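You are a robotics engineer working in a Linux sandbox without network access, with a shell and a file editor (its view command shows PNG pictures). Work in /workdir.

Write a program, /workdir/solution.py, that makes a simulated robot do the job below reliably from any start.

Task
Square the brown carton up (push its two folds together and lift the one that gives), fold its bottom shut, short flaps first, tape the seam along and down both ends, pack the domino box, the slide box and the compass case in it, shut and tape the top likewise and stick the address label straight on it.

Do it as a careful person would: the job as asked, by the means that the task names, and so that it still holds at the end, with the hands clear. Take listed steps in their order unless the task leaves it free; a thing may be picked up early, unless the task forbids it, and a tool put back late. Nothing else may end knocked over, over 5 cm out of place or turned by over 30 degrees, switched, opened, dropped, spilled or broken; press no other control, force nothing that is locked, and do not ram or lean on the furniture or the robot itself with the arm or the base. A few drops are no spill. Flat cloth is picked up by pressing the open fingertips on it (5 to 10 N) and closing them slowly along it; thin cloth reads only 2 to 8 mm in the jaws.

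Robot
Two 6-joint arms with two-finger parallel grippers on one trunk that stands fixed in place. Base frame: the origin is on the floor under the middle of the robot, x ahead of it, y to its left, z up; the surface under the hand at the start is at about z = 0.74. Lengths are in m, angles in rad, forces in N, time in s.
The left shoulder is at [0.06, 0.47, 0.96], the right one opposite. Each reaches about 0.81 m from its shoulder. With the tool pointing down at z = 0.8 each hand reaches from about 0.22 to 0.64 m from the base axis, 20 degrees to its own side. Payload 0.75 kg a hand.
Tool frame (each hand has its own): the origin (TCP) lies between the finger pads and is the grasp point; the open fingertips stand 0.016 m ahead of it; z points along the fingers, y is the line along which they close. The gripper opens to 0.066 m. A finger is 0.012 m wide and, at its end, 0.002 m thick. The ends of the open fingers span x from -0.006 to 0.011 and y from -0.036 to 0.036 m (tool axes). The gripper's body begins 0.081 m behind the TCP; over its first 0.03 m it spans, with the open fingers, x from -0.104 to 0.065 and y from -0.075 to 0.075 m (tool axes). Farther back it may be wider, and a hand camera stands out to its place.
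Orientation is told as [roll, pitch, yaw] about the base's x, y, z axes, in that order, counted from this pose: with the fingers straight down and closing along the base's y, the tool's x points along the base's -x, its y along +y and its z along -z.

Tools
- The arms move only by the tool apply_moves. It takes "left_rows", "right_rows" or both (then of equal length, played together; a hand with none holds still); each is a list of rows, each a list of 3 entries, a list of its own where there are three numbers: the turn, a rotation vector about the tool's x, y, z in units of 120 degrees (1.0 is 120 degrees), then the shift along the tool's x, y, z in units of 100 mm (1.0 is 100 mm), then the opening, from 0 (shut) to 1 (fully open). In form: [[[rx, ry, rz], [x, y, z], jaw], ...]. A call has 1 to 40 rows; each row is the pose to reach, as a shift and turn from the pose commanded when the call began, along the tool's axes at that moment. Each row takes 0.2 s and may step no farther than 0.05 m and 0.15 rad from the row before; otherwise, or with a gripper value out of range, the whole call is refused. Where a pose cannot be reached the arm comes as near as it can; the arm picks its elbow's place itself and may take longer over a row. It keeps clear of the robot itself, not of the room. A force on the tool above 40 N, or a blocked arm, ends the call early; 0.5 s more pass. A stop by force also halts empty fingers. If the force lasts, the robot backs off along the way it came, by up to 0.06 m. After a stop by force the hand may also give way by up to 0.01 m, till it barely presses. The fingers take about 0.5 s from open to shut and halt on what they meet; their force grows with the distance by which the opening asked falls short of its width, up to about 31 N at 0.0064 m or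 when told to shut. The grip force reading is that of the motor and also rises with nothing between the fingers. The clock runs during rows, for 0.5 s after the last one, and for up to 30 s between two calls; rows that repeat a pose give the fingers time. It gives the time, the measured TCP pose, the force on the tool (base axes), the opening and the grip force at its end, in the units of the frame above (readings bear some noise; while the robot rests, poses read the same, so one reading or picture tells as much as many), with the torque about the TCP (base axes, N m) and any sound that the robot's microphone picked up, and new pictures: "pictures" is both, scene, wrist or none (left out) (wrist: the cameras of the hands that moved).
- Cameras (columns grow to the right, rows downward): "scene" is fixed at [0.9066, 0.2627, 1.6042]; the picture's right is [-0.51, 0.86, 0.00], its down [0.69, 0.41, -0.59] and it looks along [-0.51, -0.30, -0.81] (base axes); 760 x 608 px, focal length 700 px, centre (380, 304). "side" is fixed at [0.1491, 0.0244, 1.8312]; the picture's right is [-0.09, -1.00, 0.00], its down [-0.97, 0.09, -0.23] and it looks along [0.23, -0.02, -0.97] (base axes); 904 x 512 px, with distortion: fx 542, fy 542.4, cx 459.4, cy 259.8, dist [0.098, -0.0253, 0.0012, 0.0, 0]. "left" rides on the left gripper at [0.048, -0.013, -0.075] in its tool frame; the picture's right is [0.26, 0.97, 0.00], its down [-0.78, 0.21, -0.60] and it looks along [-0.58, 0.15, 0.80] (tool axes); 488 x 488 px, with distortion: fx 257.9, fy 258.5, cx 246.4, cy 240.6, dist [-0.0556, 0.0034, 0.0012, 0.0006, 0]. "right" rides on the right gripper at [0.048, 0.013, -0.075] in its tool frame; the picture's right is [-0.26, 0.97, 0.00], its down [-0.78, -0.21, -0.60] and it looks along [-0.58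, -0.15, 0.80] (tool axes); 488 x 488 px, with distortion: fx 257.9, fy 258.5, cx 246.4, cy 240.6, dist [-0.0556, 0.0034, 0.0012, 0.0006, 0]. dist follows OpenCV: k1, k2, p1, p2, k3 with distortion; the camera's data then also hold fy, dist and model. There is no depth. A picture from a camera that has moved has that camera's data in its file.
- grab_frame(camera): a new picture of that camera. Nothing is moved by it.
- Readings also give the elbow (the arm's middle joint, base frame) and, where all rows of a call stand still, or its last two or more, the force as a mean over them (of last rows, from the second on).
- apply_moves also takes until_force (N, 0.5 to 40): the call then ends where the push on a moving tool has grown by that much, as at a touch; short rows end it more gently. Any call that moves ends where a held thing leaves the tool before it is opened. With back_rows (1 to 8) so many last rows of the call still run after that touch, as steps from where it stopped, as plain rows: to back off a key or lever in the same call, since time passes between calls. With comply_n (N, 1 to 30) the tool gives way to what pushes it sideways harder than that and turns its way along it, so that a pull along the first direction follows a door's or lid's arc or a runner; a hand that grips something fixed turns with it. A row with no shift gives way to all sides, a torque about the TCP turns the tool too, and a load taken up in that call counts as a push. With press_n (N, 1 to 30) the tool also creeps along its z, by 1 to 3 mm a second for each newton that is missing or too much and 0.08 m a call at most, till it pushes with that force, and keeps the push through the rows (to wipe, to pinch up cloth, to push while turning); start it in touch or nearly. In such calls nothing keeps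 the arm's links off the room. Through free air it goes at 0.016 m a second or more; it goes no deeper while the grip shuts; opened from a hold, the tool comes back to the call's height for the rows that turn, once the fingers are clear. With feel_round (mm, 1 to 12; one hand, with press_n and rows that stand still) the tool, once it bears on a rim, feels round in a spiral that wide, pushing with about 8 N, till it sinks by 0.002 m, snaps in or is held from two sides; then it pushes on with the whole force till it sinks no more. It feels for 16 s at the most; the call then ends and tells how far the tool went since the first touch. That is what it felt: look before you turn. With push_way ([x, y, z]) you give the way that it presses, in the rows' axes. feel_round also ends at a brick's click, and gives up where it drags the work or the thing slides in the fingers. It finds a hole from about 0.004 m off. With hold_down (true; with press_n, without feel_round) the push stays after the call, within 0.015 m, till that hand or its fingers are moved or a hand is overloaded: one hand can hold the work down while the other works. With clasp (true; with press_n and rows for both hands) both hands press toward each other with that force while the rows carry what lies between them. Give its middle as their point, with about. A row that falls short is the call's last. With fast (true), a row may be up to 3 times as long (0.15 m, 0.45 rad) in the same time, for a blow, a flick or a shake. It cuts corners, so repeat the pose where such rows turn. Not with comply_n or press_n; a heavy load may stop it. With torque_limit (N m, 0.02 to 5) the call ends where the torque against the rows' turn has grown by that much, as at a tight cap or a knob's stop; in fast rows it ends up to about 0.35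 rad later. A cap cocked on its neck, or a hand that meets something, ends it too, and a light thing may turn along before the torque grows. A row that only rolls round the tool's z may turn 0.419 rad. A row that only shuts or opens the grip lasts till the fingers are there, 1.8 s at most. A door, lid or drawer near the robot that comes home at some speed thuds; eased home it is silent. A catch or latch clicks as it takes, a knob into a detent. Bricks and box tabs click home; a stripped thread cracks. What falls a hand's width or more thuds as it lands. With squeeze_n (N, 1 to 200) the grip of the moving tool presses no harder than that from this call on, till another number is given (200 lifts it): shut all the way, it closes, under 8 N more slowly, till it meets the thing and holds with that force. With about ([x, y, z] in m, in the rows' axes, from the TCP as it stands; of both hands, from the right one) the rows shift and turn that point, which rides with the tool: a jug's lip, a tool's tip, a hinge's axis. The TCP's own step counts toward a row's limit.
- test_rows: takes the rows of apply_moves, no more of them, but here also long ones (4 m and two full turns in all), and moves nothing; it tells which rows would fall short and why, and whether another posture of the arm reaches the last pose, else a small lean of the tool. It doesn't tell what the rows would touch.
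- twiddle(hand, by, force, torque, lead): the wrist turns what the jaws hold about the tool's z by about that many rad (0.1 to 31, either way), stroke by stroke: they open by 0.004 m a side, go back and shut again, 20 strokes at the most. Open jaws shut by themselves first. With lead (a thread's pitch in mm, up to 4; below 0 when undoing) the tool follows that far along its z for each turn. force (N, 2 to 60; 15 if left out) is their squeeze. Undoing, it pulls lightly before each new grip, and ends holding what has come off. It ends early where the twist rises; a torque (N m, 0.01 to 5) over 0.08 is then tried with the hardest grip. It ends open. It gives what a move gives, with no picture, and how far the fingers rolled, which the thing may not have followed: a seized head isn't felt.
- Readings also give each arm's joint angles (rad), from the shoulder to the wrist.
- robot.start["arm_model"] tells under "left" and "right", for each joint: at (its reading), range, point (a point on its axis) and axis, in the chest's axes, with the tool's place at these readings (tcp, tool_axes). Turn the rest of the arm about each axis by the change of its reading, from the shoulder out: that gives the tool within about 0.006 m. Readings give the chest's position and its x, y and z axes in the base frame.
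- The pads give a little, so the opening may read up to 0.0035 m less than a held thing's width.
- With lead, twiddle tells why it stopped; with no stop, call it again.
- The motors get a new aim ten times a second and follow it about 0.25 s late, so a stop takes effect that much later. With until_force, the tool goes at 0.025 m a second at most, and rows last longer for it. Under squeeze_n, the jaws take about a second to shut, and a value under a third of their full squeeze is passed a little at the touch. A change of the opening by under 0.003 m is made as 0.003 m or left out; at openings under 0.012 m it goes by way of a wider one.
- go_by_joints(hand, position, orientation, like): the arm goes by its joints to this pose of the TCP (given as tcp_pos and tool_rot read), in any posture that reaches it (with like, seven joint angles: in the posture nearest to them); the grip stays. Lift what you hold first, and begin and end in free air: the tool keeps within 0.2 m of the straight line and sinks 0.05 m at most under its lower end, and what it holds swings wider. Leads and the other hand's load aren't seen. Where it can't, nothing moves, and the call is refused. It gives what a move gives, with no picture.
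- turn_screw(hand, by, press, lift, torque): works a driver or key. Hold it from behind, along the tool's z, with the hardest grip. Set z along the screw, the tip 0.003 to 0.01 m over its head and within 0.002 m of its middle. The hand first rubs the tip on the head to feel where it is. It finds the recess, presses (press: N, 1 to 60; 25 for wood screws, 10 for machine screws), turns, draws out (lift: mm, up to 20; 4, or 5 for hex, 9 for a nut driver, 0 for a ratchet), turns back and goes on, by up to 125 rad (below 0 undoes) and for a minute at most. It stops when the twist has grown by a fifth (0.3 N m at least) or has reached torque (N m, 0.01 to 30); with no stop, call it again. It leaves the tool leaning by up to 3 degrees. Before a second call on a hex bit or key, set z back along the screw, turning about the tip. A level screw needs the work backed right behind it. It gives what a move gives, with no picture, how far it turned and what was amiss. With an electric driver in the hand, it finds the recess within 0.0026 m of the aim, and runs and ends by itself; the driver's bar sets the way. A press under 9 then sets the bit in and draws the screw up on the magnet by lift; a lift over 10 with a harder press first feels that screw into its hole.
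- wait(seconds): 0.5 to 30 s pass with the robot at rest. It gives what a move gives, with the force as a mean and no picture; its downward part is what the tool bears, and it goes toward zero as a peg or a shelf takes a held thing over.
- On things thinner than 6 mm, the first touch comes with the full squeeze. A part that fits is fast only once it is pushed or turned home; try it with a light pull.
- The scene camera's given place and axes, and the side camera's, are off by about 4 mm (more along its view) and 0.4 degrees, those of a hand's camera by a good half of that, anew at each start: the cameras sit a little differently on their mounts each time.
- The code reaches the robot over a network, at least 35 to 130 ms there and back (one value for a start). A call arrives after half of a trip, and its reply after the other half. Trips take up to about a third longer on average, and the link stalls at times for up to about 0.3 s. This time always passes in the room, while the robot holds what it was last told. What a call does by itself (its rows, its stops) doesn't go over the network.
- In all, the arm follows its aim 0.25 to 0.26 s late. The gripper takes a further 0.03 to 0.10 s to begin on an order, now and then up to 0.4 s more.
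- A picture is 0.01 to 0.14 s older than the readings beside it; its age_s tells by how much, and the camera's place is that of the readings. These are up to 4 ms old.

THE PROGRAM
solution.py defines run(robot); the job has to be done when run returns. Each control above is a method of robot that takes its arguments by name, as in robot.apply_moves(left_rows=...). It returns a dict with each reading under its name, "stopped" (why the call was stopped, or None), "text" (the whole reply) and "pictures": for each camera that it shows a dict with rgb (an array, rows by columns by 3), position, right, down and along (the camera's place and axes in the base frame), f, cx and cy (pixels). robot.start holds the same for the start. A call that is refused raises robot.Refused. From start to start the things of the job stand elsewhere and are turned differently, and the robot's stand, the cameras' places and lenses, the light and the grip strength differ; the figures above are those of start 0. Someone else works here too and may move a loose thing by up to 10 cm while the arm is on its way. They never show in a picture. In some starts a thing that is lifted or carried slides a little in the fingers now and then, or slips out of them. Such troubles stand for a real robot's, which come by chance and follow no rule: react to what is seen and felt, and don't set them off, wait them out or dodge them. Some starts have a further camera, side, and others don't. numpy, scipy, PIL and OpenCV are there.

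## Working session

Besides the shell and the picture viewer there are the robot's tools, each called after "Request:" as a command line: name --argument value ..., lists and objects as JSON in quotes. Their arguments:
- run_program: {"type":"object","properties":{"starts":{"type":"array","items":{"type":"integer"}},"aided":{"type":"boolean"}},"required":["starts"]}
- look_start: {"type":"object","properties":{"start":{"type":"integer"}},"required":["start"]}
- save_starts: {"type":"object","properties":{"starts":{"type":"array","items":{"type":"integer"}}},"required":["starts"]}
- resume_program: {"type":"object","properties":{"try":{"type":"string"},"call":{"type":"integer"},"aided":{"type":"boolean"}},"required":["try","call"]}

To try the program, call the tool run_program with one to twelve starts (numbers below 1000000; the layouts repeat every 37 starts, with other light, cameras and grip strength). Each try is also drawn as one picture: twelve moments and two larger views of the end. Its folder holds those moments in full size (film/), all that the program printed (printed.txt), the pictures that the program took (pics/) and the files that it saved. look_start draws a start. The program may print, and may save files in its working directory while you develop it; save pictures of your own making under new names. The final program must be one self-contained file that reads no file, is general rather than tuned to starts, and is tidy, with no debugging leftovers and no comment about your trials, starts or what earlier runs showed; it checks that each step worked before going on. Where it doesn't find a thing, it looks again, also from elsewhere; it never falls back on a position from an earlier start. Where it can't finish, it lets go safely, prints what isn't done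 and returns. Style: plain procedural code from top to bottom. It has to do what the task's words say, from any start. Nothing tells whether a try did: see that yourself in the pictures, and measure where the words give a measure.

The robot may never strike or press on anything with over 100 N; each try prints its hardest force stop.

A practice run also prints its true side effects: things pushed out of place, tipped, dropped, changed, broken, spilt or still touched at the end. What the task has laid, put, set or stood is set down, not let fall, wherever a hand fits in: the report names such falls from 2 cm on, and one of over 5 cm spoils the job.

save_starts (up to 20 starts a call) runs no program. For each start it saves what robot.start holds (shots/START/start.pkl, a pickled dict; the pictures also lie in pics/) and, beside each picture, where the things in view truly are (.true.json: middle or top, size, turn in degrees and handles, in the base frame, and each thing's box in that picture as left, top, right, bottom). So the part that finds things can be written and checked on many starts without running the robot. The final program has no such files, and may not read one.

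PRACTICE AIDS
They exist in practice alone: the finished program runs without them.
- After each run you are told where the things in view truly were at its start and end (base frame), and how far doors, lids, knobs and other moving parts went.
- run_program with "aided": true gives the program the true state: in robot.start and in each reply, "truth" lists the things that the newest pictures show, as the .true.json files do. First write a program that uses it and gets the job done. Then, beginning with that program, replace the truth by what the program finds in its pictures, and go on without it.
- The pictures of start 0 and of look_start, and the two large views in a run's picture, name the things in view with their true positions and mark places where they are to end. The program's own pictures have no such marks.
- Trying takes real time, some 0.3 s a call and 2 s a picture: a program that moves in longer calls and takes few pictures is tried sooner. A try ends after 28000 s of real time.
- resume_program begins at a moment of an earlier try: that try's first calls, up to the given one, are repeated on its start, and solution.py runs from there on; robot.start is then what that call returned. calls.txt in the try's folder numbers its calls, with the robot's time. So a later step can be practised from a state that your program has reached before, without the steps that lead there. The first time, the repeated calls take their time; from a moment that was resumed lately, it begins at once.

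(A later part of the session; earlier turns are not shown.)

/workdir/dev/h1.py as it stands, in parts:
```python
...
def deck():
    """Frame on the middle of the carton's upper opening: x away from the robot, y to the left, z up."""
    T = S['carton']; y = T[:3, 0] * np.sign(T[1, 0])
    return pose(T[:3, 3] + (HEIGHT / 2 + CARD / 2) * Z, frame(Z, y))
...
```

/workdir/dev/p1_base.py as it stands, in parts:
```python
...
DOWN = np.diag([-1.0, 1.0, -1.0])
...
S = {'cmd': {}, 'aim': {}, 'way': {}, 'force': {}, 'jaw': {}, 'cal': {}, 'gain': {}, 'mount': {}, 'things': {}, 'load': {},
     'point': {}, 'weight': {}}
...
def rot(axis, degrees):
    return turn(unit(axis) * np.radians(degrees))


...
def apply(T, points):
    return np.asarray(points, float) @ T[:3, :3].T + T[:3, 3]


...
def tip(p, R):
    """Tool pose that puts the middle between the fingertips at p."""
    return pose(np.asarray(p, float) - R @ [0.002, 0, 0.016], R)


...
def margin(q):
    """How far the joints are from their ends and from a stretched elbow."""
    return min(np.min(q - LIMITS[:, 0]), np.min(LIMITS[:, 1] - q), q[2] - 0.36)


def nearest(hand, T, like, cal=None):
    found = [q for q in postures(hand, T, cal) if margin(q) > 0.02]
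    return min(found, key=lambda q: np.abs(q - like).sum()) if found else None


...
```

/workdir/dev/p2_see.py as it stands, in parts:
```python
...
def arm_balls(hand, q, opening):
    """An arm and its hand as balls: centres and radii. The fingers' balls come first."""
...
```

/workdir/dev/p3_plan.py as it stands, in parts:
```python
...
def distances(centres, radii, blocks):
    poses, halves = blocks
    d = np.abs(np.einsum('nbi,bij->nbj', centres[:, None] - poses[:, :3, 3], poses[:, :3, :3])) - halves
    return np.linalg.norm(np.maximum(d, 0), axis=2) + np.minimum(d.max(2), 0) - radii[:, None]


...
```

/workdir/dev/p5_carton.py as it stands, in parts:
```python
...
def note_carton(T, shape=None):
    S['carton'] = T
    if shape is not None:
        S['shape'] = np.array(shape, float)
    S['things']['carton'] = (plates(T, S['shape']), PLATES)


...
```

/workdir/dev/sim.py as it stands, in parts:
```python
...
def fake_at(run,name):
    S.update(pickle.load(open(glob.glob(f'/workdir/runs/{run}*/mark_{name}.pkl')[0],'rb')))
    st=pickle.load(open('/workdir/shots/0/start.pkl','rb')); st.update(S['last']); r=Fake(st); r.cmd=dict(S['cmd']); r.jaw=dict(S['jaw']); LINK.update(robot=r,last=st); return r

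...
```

View /workdir/tmp/v.jpg

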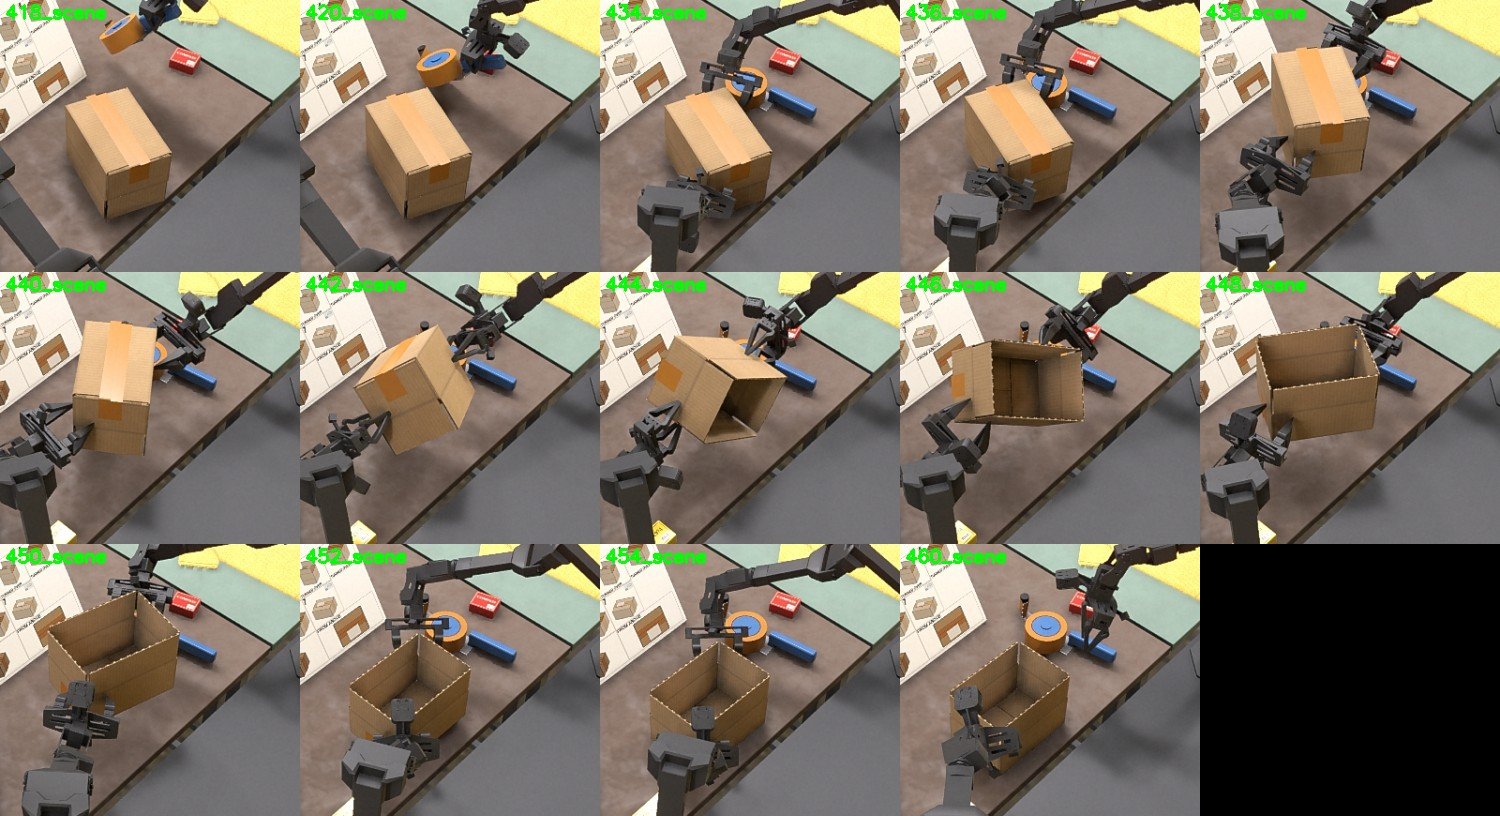

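```bash
cd /workdir/dev; cat > /tmp/dbg.py <<'E'
import sys
exec(open('/workdir/dev/sim.py').read())
exec(open('/workdir/dev/h1.py').read())
r=fake_at('055','flipped')
note_carton(S['carton'],np.radians([90,90,90,90,90,0,0,0,0]))
D=deck(); print(D[:3,3]); B=S['things']['carton']
for h,beta in (('left',0),('left',20),('left',-20),('right',0)):
 for zt in (0.775,0.785,0.795):
  out=[]
  for tau in (20,28,35,42,50):
    R=D[:3,:3]@rot(X,beta)@rot(Y,-tau)@DOWN
    bestc=(-1,)
    for x in np.arange(0.02,0.066,0.002):
      s=0.06*np.sign(beta)
      p=apply(D,[x,s,0]); p[2]=zt
      q=nearest(h,tip(p,R),np.array([0.7,0.2,1.4,0,1.4,0.7]))
      if q is None: continue
      c,rr=arm_balls(h,q,0.064); d=distances(c,rr,B)
      bestc=max(bestc,(round(d.min()*1000,1),round(x*1000),int(d.min(1).argmin()),round(margin(q),2),round(np.degrees(q[4]))))
    out.append(tuple(float(v) for v in bestc))
  print(h,beta,zt,*out)
E
python3 /tmp/dbg.py
```

```text
[0.3588 0.0024 0.8413]
left 0 0.775 (-1.0,) (0.1, 38.0, 28.0, 0.37, 50.0) (-1.0,) (-1.0,) (-1.0,)
left 0 0.785 (1.7, 62.0, 25.0, 0.31, 58.0) (6.1, 40.0, 28.0, 0.39, 51.0) (5.3, 62.0, 25.0, 0.36, 49.0) (-1.0,) (-1.0,)
left 0 0.795 (8.5, 58.0, 25.0, 0.34, 59.0) (12.9, 44.0, 25.0, 0.4, 52.0) (9.4, 62.0, 28.0, 0.38, 50.0) (-1.0,) (-1.0,)
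left 20 0.775 (-1.0,) (-1.0,) (-1.0,) (-1.0,) (-1.0,)
left 20 0.785 (-1.0,) (0.4, 38.0, 28.0, 0.35, 68.0) (-1.0,) (-1.0,) (-1.0,)
left 20 0.795 (2.6, 64.0, 26.0, 0.27, 77.0) (3.5, 46.0, 23.0, 0.36, 69.0) (0.7, 64.0, 23.0, 0.36, 65.0) (-1.0,) (-1.0,)
left -20 0.775 (-1.0,) (-1.0,) (-1.0,) (-1.0,) (-1.0,)
left -20 0.785 (-1.0,) (0.4, 38.0, 28.0, 0.39, 32.0) (-1.0,) (-1.0,) (-1.0,)
left -20 0.795 (2.5, 64.0, 26.0, 0.34, 39.0) (3.0, 46.0, 19.0, 0.39, 33.0) (0.2, 64.0, 19.0, 0.36, 32.0) (-1.0,) (-1.0,)
right 0 0.775 (-1.0,) (0.1, 38.0, 28.0, 0.36, 54.0) (-1.0,) (-1.0,) (-1.0,)
right 0 0.785 (1.7, 62.0, 25.0, 0.31, 61.0) (6.1, 40.0, 28.0, 0.37, 55.0) (5.3, 62.0, 25.0, 0.35, 53.0) (-1.0,) (-1.0,)
right 0 0.795 (8.5, 58.0, 25.0, 0.33, 62.0) (12.9, 44.0, 25.0, 0.38, 56.0) (9.4, 62.0, 28.0, 0.37, 54.0) (-1.0,) (-1.0,)
```

```bash
cd /workdir/dev && ls -la && wc -l p*.py h1.py dev_rt.py && cat go.sh build.py lg.sh pm.sh
```

```text
total 732
drwxr-xr-x 2 agent agent   4096 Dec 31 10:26 .
drwxr-xr-x 8 agent agent   4096 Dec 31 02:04 ..
-rw-r--r-- 1 agent agent   1256 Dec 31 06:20 build.py
-rw-r--r-- 1 agent agent   3147 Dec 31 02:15 calib.py
-rw-r--r-- 1 agent agent   2749 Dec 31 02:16 calib2.py
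-rw-r--r-- 1 agent agent 421525 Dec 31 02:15 calres.pkl
-rw-r--r-- 1 agent agent   3867 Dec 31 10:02 dev_rt.py
-rw-r--r-- 1 agent agent    432 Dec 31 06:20 dry.py
-rw-r--r-- 1 agent agent    893 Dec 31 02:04 e1.py
-rw-r--r-- 1 agent agent    895 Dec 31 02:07 e2.py
-rw-r--r-- 1 agent agent   1322 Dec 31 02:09 e3.py
-rw-r--r-- 1 agent agent    578 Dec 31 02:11 e4.py
-rw-r--r-- 1 agent agent   1331 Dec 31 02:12 e5.py
-rwxr-xr-x 1 agent agent     76 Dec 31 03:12 go.sh
-rw-r--r-- 1 agent agent  13994 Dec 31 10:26 h1.py
-rwxr-xr-x 1 agent agent    138 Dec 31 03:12 lg.sh
-rw-r--r-- 1 agent agent   6192 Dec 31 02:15 lib0.py
-rw-r--r-- 1 agent agent    990 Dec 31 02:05 mont.py
-rw-r--r-- 1 agent agent   2309 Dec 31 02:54 off.py
-rw-r--r-- 1 agent agent  11760 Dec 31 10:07 p1_base.py
-rw-r--r-- 1 agent agent  18533 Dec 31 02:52 p2_see.py
-rw-r--r-- 1 agent agent   6322 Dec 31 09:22 p3_plan.py
-rw-r--r-- 1 agent agent   2293 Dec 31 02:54 p4_start.py
-rw-r--r-- 1 agent agent   6412 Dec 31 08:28 p5_carton.py
-rwxr-xr-x 1 agent agent    234 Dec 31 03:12 pm.sh
-rw-r--r-- 1 agent agent   1294 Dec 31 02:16 servo.py
-rw-r--r-- 1 agent agent   2152 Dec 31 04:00 sim.py
-rw-r--r-- 1 agent agent    643 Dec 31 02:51 t1.py
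-rw-r--r-- 1 agent agent    577 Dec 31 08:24 t10.py
-rw-r--r-- 1 agent agent    681 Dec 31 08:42 t11.py
-rw-r--r-- 1 agent agent    355 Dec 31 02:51 t2.py
-rw-r--r-- 1 agent agent   1270 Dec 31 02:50 t3.py
-rw-r--r-- 1 agent agent   1500 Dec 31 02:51 t4.py
-rw-r--r-- 1 agent agent    228 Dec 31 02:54 t5.py
-rw-r--r-- 1 agent agent    846 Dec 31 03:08 t6.py
-rw-r--r-- 1 agent agent   1230 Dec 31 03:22 t7.py
-rw-r--r-- 1 agent agent   1491 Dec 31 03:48 t8.py
-rw-r--r-- 1 agent agent   1621 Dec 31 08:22 t9.py
-rw-r--r-- 1 agent agent   2174 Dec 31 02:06 vis.py
-rw-r--r-- 1 agent agent    280 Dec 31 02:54 x1.py
-rw-r--r-- 1 agent agent   2119 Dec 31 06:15 x10.py
-rw-r--r-- 1 agent agent    624 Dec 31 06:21 x11.py
-rw-r--r-- 1 agent agent   1512 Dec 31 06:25 x12.py
-rw-r--r-- 1 agent agent    902 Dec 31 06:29 x13.py
-rw-r--r-- 1 agent agent    996 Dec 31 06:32 x14.py
-rw-r--r-- 1 agent agent   1972 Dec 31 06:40 x15.py
-rw-r--r-- 1 agent agent   1533 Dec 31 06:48 x16.py
-rw-r--r-- 1 agent agent   2265 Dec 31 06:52 x17.py
-rw-r--r-- 1 agent agent   1839 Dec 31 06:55 x18.py
-rw-r--r-- 1 agent agent    940 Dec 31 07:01 x19.py
-rw-r--r-- 1 agent agent   1604 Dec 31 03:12 x2.py
-rw-r--r-- 1 agent agent   1089 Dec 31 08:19 x20.py
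-rw-r--r-- 1 agent agent    499 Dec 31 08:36 x21.py
-rw-r--r-- 1 agent agent   1535 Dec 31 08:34 x22.py
-rw-r--r-- 1 agent agent   1695 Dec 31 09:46 x23.py
-rw-r--r-- 1 agent agent   1251 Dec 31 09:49 x24.py
-rw-r--r-- 1 agent agent   1719 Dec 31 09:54 x25.py
-rw-r--r-- 1 agent agent    682 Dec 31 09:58 x26.py
-rw-r--r-- 1 agent agent   1020 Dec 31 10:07 x27.py
-rw-r--r-- 1 agent agent   1122 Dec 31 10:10 x28.py
-rw-r--r-- 1 agent agent   2735 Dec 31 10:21 x29.py
-rw-r--r-- 1 agent agent    558 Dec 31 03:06 x3.py
-rw-r--r-- 1 agent agent    366 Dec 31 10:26 x30.py
-rw-r--r-- 1 agent agent    651 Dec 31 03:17 x4.py
-rw-r--r-- 1 agent agent   1718 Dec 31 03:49 x5.py
-rw-r--r-- 1 agent agent   1681 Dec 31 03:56 x6.py
-rw-r--r-- 1 agent agent    195 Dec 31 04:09 x7.py
-rw-r--r-- 1 agent agent    995 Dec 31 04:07 x8.py
-rw-r--r-- 1 agent agent    686 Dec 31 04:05 x9.py
  316 p1_base.py
  376 p2_see.py
  145 p3_plan.py
   53 p4_start.py
  125 p5_carton.py
  213 h1.py
   59 dev_rt.py
 1287 total
#!/bin/bash
cd /workdir/dev; python3 dry.py "$@"; python3 build.py $1 $2 $3
"""build.py EXP [RUN MARK]: solution.py from the parts, an experiment and a saved state"""
import sys, glob, base64, pickle, zlib
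d='/workdir/dev/'
src=''.join(open(f).read() for f in sorted(glob.glob(d+'p[0-9]*.py')))+open(d+'dev_rt.py').read()+'\n\n'+open(d+'h1.py').read()+open(d+sys.argv[1]).read()
blob=None
if len(sys.argv)>2:
    run=glob.glob('/workdir/runs/%s_*'%sys.argv[2])[0] if '_' not in sys.argv[2] else '/workdir/runs/'+sys.argv[2]
    raw=open(run+'/mark_%s.pkl'%sys.argv[3],'rb').read(); blob=base64.b64encode(zlib.compress(raw)).decode()
    print('resume',run.split('/')[-1],'call',pickle.loads(raw)['n'])
src+='''

RESUME = %r
def run(robot):
    import zlib
    try:
        if RESUME:
            S.update(pickle.loads(zlib.decompress(base64.b64decode(RESUME)))); LINK.update(robot=robot, last=robot.start)
            for h in HANDS: S['force'].setdefault(h, np.zeros(3))
            if 'left_tcp_pos' not in robot.start: LINK['last'] = S['last']
        else: begin(robot)
        experiment(robot)
    except Exception:
        log(traceback.format_exc()); print(traceback.format_exc()[-600:])
    pickle.dump(LINK.get('raw'), open('raw.pkl', 'wb'))
''' % blob
compile(src,'s','exec'); open('/workdir/solution.py','w').write(src)
#!/bin/bash
# lg.sh [n lines] : log of the newest run
d=$(ls -d /workdir/runs/* | tail -1); cut -c1-${2:-200} $d/log.txt | tail -${1:-60}
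#!/bin/bash
# pm.sh COLS WIDTH SED-RANGE [crop] [pattern]: montage of the newest run's pictures
d=$(ls -d /workdir/runs/* | tail -1); rm -f /workdir/tmp/v.jpg
python3 /workdir/dev/mont.py $1 $2 $4 $(ls $d/pics/*$5*.png | sed -n "$3")
```

```bash
cd /workdir/dev && cat p1_base.py dev_rt.py
```

```text
"""Set up, pack, tape and label the brown carton."""
import cv2
import numpy as np
from scipy.ndimage import map_coordinates
from scipy.sparse.csgraph import dijkstra
from scipy.spatial.distance import cdist
from scipy.spatial.transform import Rotation

TABLE = 0.74
X, Y, Z = np.eye(3)
DOWN = np.diag([-1.0, 1.0, -1.0])
HANDS = ('left', 'right')
SIGN = {'left': -1.0, 'right': 1.0}

# What the program knows: commands, calibration and where things are.
S = {'cmd': {}, 'aim': {}, 'way': {}, 'force': {}, 'jaw': {}, 'cal': {}, 'gain': {}, 'mount': {}, 'things': {}, 'load': {},
     'point': {}, 'weight': {}}
LINK = {}


class Failed(Exception):
    """A step that can't be finished."""


# ---------------------------------------------------------------- geometry

def unit(v):
    v = np.asarray(v, float)
    return v / np.linalg.norm(v)


def turn(vector):
    return cv2.Rodrigues(np.asarray(vector, float))[0]


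def rot(axis, degrees):
    return turn(unit(axis) * np.radians(degrees))


def pose(p=(0, 0, 0), R=np.eye(3)):
    T = np.eye(4)
    T[:3, :3] = R
    T[:3, 3] = p
    return T


def small(x):
    """Pose from a shift and a rotation vector."""
    return pose(x[:3], turn(x[3:6]))


def planar(x, y, yaw, z=TABLE):
    return pose([x, y, z], turn([0, 0, yaw]))


def yaw_of(T):
    return np.arctan2(T[1, 0], T[0, 0])


def wrap(angle):
    return (angle + np.pi) % (2 * np.pi) - np.pi


def inv(T):
    return pose(-T[:3, :3].T @ T[:3, 3], T[:3, :3].T)


def apply(T, points):
    return np.asarray(points, float) @ T[:3, :3].T + T[:3, 3]


def shifted(T, d):
    return pose(T[:3, 3] + d, T[:3, :3])


def frame(z, y):
    """Axes with the given z, and y as near as can be to the given one."""
    z = unit(z)
    y = unit(np.asarray(y, float) - z * np.dot(y, z))
    return np.column_stack([np.cross(y, z), y, z])


def tip(p, R):
    """Tool pose that puts the middle between the fingertips at p."""
    return pose(np.asarray(p, float) - R @ [0.002, 0, 0.016], R)


def lattice(xs, ys, z, count=24):
    return np.stack(np.meshgrid(np.linspace(*xs, count), np.linspace(*ys, count), [z]), -1).reshape(-1, 3)


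def rotvec(R):
    return Rotation.from_matrix(R).as_rotvec()


def between(A, B, t):
    R = A[:3, :3] @ turn(t * rotvec(A[:3, :3].T @ B[:3, :3]))
    return pose(A[:3, 3] + t * (B[:3, 3] - A[:3, 3]), R)


def gap(A, B):
    cos = (np.trace(A[:3, :3].T @ B[:3, :3]) - 1) / 2
    return np.linalg.norm(A[:3, 3] - B[:3, 3]), np.arccos(np.clip(cos, -1, 1))


# -------------------------------------------------------------- kinematics

LIMITS = np.array([[-3.054, 3.054], [-1.815, 1.222], [0.035, 3.107],
                   [-3.054, 3.054], [-1.833, 2.199], [-3.054, 3.054]])
LINKS = np.array([[0, 0, 0], [0, 0, 0], [0.0595, 0, 0.3], [0, 0, 0.2], [0, 0, 0.1], [0, 0, 0.1997]])
STIFFNESS = np.array([70, 270, 240, 80, 120, 6.0])
FRICTION = np.array([0.0016, 0.0130, 0.0068, 0.002, 0.002, 0.002])
# An arm's calibration: joint offsets (6), base pose (6), camera mount (6).
ARM_PRIOR = np.r_[np.radians([1, 1, 1, 3, 3, 3]), [0.007] * 3, np.radians([0.8, 0.8, 0.01]),
                  [0.002] * 3, np.radians([0.25] * 3)]
NOMINAL = np.zeros(18)


def shoulder(hand, cal):
    return shifted(small(cal[6:12]), [0.06, -0.47 * SIGN[hand], 0.96])


def chain(hand, q, cal=None):
    """Frames of the six links; the last is the tool's."""
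    cal = S['cal'][hand] if cal is None else cal
    T, frames = shoulder(hand, cal), []
    for j, angle in enumerate(q + cal[:6]):
        T = T @ pose(LINKS[j], turn(angle * (Y if j in (1, 2, 4) else SIGN[hand] * Z)))
        frames.append(T)
    return frames


def fk(hand, q, cal=None):
    return chain(hand, q, cal)[-1]


def postures(hand, T, cal=None):
    """Joint readings for a tool pose: none, or one for each way the wrist can bend."""
    cal = S['cal'][hand] if cal is None else cal
    s, T = SIGN[hand], inv(shoulder(hand, cal)) @ T
    w = T[:3, 3] - LINKS[5, 2] * T[:3, 2]
    upper, lower, crank = np.hypot(0.3, 0.0595), 0.3, np.arctan2(0.0595, 0.3)
    cos = (w @ w - upper ** 2 - lower ** 2) / (2 * upper * lower)
    if abs(cos) > 1:
        return []
    waist, bend = np.arctan2(w[1], w[0]), np.arccos(cos)
    lift = np.arctan2(np.hypot(w[0], w[1]), w[2]) - np.arctan2(lower * np.sin(bend), upper + lower * cos) - crank
    M = (turn(waist * Z) @ turn((lift + bend + crank) * Y)).T @ T[:3, :3]
    pitch = np.arccos(np.clip(M[2, 2], -1, 1))
    return [wrap(np.array([s * waist, lift, bend + crank, s * np.arctan2(k * M[1, 2], k * M[0, 2]), k * pitch,
                           s * np.arctan2(k * M[2, 1], -k * M[2, 0])]) - cal[:6]) for k in (1, -1)]


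def margin(q):
    """How far the joints are from their ends and from a stretched elbow."""
    return min(np.min(q - LIMITS[:, 0]), np.min(LIMITS[:, 1] - q), q[2] - 0.36)


def nearest(hand, T, like, cal=None):
    found = [q for q in postures(hand, T, cal) if margin(q) > 0.02]
    return min(found, key=lambda q: np.abs(q - like).sum()) if found else None


def sag(hand, q):
    """How far gravity pulls the joints from their command."""
    F = chain(hand, q, NOMINAL)
    masses = [(1, 0.8, apply(F[1], [0.04, 0, 0.2])), (2, 0.32, apply(F[2], [0, 0, 0.1])),
              (2, 0.41, apply(F[3], [0, 0, 0.05])), (2, 0.7, apply(F[4], [0, 0, 0.1]))]
    out = np.zeros(6)
    for j in (1, 2):
        out[j] = 0.0026 * sum(F[j][:3, 1] @ np.cross(c - F[j][:3, 3], -9.81 * m * Z) for k, m, c in masses if k >= j)
    return out


def lead(hand, q, force):
    """How far the command has to lie ahead of the joints to bear the load and to push with this force."""
    F = chain(hand, q)
    middle, weight = S['weight'].get(hand, (np.zeros(3), 0))
    points = apply(F[5], [S['point'].get(hand, [0, 0, 0.016]), middle])
    axes = [T[:3, 1] if j in (1, 2, 4) else SIGN[hand] * T[:3, 2] for j, T in enumerate(F)]
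    return np.array([axis @ np.cross(points - T[:3, 3], [force, weight * Z]).sum(0) for axis, T in zip(axes, F)]) / STIFFNESS


def read_pose(hand, reply):
    return pose(reply[hand + '_tcp_pos'], Rotation.from_euler('xyz', reply[hand + '_tool_rot']).as_matrix() @ DOWN)


def joints(hand):
    """The joint readings, refined by the finer reading of the tool's place."""
    q = np.delete(LINK['last'][hand + '_joint angles'], 2)
    fine = min(postures(hand, read_pose(hand, LINK['last']), NOMINAL) or [q], key=lambda p: np.abs(p - q).sum())
    return fine if np.abs(fine - q).max() < 0.01 else q


def tool(hand):
    """Where the tool truly is."""
    return fk(hand, joints(hand))


def aimed(hand):
    """Where the tool was last sent."""
    return fk(hand, S['aim'][hand])


def width(hand):
    return LINK['last'][hand + '_width']


# ------------------------------------------------------------------ motion

def call(name, **args):
    reply = getattr(LINK['robot'], name)(**args)
    if name != 'grab_frame':
        LINK['last'] = reply
    after_call(name, reply)  # DEV
    return reply


def resync(hand, q=None):
    """Give the arm a command that is known exactly: this posture, or to stay where it is."""
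    q = joints(hand) if q is None else q
    T = fk(hand, q - sag(hand, q), NOMINAL)
    call('go_by_joints', hand=hand, position=T[:3, 3].tolist(), like=np.insert(q, 2, 0).tolist(),
         orientation=Rotation.from_matrix(T[:3, :3] @ DOWN).as_euler('xyz').tolist())
    S['cmd'][hand], S['aim'][hand], S['way'][hand], S['force'][hand] = T, q, np.zeros(6), np.zeros(3)


def follow(hand, poses, start=None):
    """Joint path through the poses, or None if the arm can't follow them."""
    q, path = S['aim'][hand] if start is None else start, []
    for T in poses:
        new = nearest(hand, T, q)
        if new is None or np.abs(new - q).max() > 0.9:
            return None
        q = new
        path.append(q)
    return path


def subdivide(ways, step, angle, rows=1):
    """Cut the hands' way points into common small steps."""
    out = {hand: [] for hand in ways}
    for k in range(max(len(way) for way in ways.values()) - 1):
        legs = {hand: (way[min(k, len(way) - 1)], way[min(k + 1, len(way) - 1)]) for hand, way in ways.items()}
        sizes = [gap(*leg) for leg in legs.values()]
        n = int(max(rows, *(np.ceil(max(d / step, a / angle) - 1e-6) for d, a in sizes)))
        for hand, leg in legs.items():
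            out[hand] += [between(*leg, (i + 1) / n) for i in range(n)]
    return out


def play(paths, jaws=None, rest=0, forces=None, **options):
    """Run joint paths, one row for each point, making up for sag and friction and adding the forces to push with."""
    S['jaw'].update(jaws or {})
    poses = {}
    for hand, path in paths.items():
        poses[hand], q, way = [S['cmd'][hand]], S['aim'][hand], S['way'][hand]
        before = S['force'][hand]
        S['force'][hand] = np.asarray((forces or {}).get(hand, before), float)
        ahead = q + lead(hand, q, before)
        for k, q in enumerate(path):
            behind, ahead = ahead, q + lead(hand, q, before + (S['force'][hand] - before) * (k + 1) / len(path))
            way = np.clip(way + (ahead - behind) / 0.002, -1, 1)
            poses[hand].append(fk(hand, ahead - sag(hand, q) + way * FRICTION, NOMINAL))
        poses[hand] += poses[hand][-1:] * rest
        S['aim'][hand], S['way'][hand] = q, way
    poses = subdivide(poses, 0.048, 0.145)
    for i in range(0, len(next(iter(poses.values()))), 40):
        args = dict(options)
        for hand in paths:
            steps = [inv(S['cmd'][hand]) @ T for T in poses[hand][i:i + 40]]
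            args[hand + '_rows'] = [[(rotvec(D[:3, :3]) / np.radians(120)).tolist(), (10 * D[:3, 3]).tolist(), S['jaw'][hand]]
                                    for D in steps]
            S['cmd'][hand] = poses[hand][i:i + 40][-1]
        reply = call('apply_moves', **args)
        if reply['stopped'] or 'out of reach' in reply['text']:
            for hand in paths:
                resync(hand)
            return False
    return True


def move(left=None, right=None, jaws=None, step=0.03, angle=0.11, rest=0, forces=None, rows=1, **options):
    """Move the hands in straight lines through one pose or a list of poses each."""
    goals = {'left': left, 'right': right}
    ways = {}
    for hand in HANDS:
        if goals[hand] is not None or hand in (jaws or {}) or hand in (forces or {}):
            goal = aimed(hand) if goals[hand] is None else goals[hand]
            ways[hand] = [aimed(hand)] + (goal if isinstance(goal, list) else [goal])
    paths = {hand: follow(hand, poses) for hand, poses in subdivide(ways, step, angle, rows).items()}
    for hand, path in paths.items():
        if path is None:
            raise Failed('the %s arm does not reach' % hand)
    return play(paths, jaws, rest, forces, **options)


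def swing(goals, jaws=None, speed=1.0):
    """Move by joints, through one posture or a list of postures for each hand."""
    ways = {hand: [S['aim'][hand]] + (goal if isinstance(goal, list) else [goal]) for hand, goal in goals.items()}
    paths = {hand: [] for hand in goals}
    for k in range(max(len(way) for way in ways.values()) - 1):
        legs = {hand: (way[min(k, len(way) - 1)], way[min(k + 1, len(way) - 1)]) for hand, way in ways.items()}
        n = 1
        for hand, (a, b) in legs.items():
            poses = [fk(hand, a + t * (b - a)) for t in np.linspace(0, 1, 9)]
            d, r = 8 * np.max([gap(A, B) for A, B in zip(poses, poses[1:])], 0)
            n = max(n, int(np.ceil(max(d / 0.033, r / 0.115, np.abs(b - a).max() / 0.2) / speed)))
        for hand, (a, b) in legs.items():
            paths[hand] += [a + (i + 1) / n * (b - a) for i in range(n)]
    return play(paths, jaws)


def grip(rest=3, **jaws):
    return move(jaws=jaws, rest=rest)


# ---- DEV runtime
import pickle, base64, time, traceback
np.set_printoptions(precision=4, suppress=True, linewidth=220)
def log(*a, **k):
    with open('log.txt', 'a') as f: print(*a, file=f, **k)
def after_call(name, r):
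    S['n'] = S.get('n', 0) + 1
    if name != 'grab_frame': LINK.pop('truth', None)
    if r.get('truth') is not None: LINK.setdefault('truth', {}).update({t['name']: t for t in r['truth']})
    if name == 'grab_frame': return
    s = '#%d t=%.0f' % (S['n'], r['time_s'])
    for h in HANDS:
        if h in S['aim'] and LINK.get('was' + h) is not S['aim'][h]:
            LINK['was' + h] = S['aim'][h]
            M, C = tool(h), aimed(h)
            LINK.setdefault('raw', []).append((h, joints(h), S['cmd'][h], r[h + '_wrist_force'], r[h + '_ft_torque'], S['aim'][h]))
            s += ' | %s %s e%s r%s F%s w%.1f' % (h[0], np.round(M[:3, 3], 3), np.round((M[:3, 3] - C[:3, 3]) * 1000).astype(int), np.round(np.degrees(rotvec(M[:3, :3] @ C[:3, :3].T)), 1), np.round(r[h + '_wrist_force']).astype(int), r[h + '_width'] * 1000)
    if r['stopped']: s += ' STOP ' + str(r['stopped'])[:110]
    extra = [l for l in r['text'].split('\n') if not l.startswith(('stops so far', 'stopped in', 'left_', 'right_', 'chest', 'time_s', 'left joints', 'right joints'))]
    for l in extra:
        if l.startswith('heard'): LINK.setdefault('heard', []).append(l[7:])
    if LINK.get('quiet') == 2: extra = [l for l in extra if not l.startswith('heard')]
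    if not LINK.get('quiet') or r['stopped'] or extra: log(' '.join(s.split()), *extra)
def mark(name):
    log('== MARK', name, S.get('n', 0))
    S['last'] = {k: v for k, v in LINK['last'].items() if k not in ('pictures', 'truth')}
    pickle.dump(S, open('mark_%s.pkl' % name, 'wb'))
def show(*names):
    T = LINK.get('truth', {})
    now = lambda n: '%.0f' % T['brown carton ' + n]['now'] if 'brown carton ' + n in T else '?'
    for n, t in T.items():
        if any(k in n for k in names) and 'now' not in t and 'centre' in t and n != 'brown carton': log('     T', n, t['centre'], 'yaw', t['yaw'], 'tilt', t['tilt'], t['foot_top_z'])
    if 'carton' in names and T:
        t = T.get('brown carton')
        log('     C', *([t['centre'], 'yaw', t['yaw'], 'tilt', t['tilt']] if t else []), 'corner', now('left wall'), now('right wall'), *[e + ' ' + ','.join(now('%s %s flap' % (w, e)) for w in ('front', 'right', 'back', 'left')) for e in ('bottom', 'top')])
def peek(*names, cam='side'):
    v = look(cam); show('carton', *names); return v[0]
def keep(name, x):
    LINK['kept'] = LINK.get('kept', 0) + 1
    pickle.dump(x, open('keep_%03d_%s.pkl' % (S.get('n', 0), name), 'wb'))
def true_carton():
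    """carton frame from the truth: front wall's middle, and flap pivots"""
    T = LINK.get('truth', {}); g = lambda n: T.get('brown carton ' + n)
    out = {}
    for k, n in enumerate(['front', 'right', 'back', 'left']):
        for e, (end, off) in enumerate((('bottom', 4), ('top', 8))):
            t = g('%s %s flap' % (n, end))
            if t: out[off + k] = (np.array(t['centre']), t['now'])
    return out
def report_carton(views, match, spread, counts):
    T = S['carton']; P = plates(T, S['shape']); tr = true_carton()
    log('  FIT', np.round(T[:3, 3], 3), 'yaw %.1f' % np.degrees(yaw_of(T)), 'shape', np.round(np.degrees(S['shape'])).astype(int), 'match %.2f' % match, 'edges', ' '.join('%d/%d' % tuple(c) for c in counts))
    if tr:
        E = np.array([P[k][:3, 3] - c for k, (c, a) in tr.items()]) * 1000
        log('      err mean', np.round(E.mean(0), 1), 'max dev', np.round(np.abs(E - E.mean(0)).max(0), 1)); show('carton')
    keep('fit', dict(views=[{k: (x.astype(np.float16) if k == 'rgb' else x) for k, x in v.items() if k != 'soft'} for v in views], T=T, shape=S['shape'], truth=LINK.get('truth')))
def heard():
    h = LINK.pop('heard', []); return ','.join(h)
```

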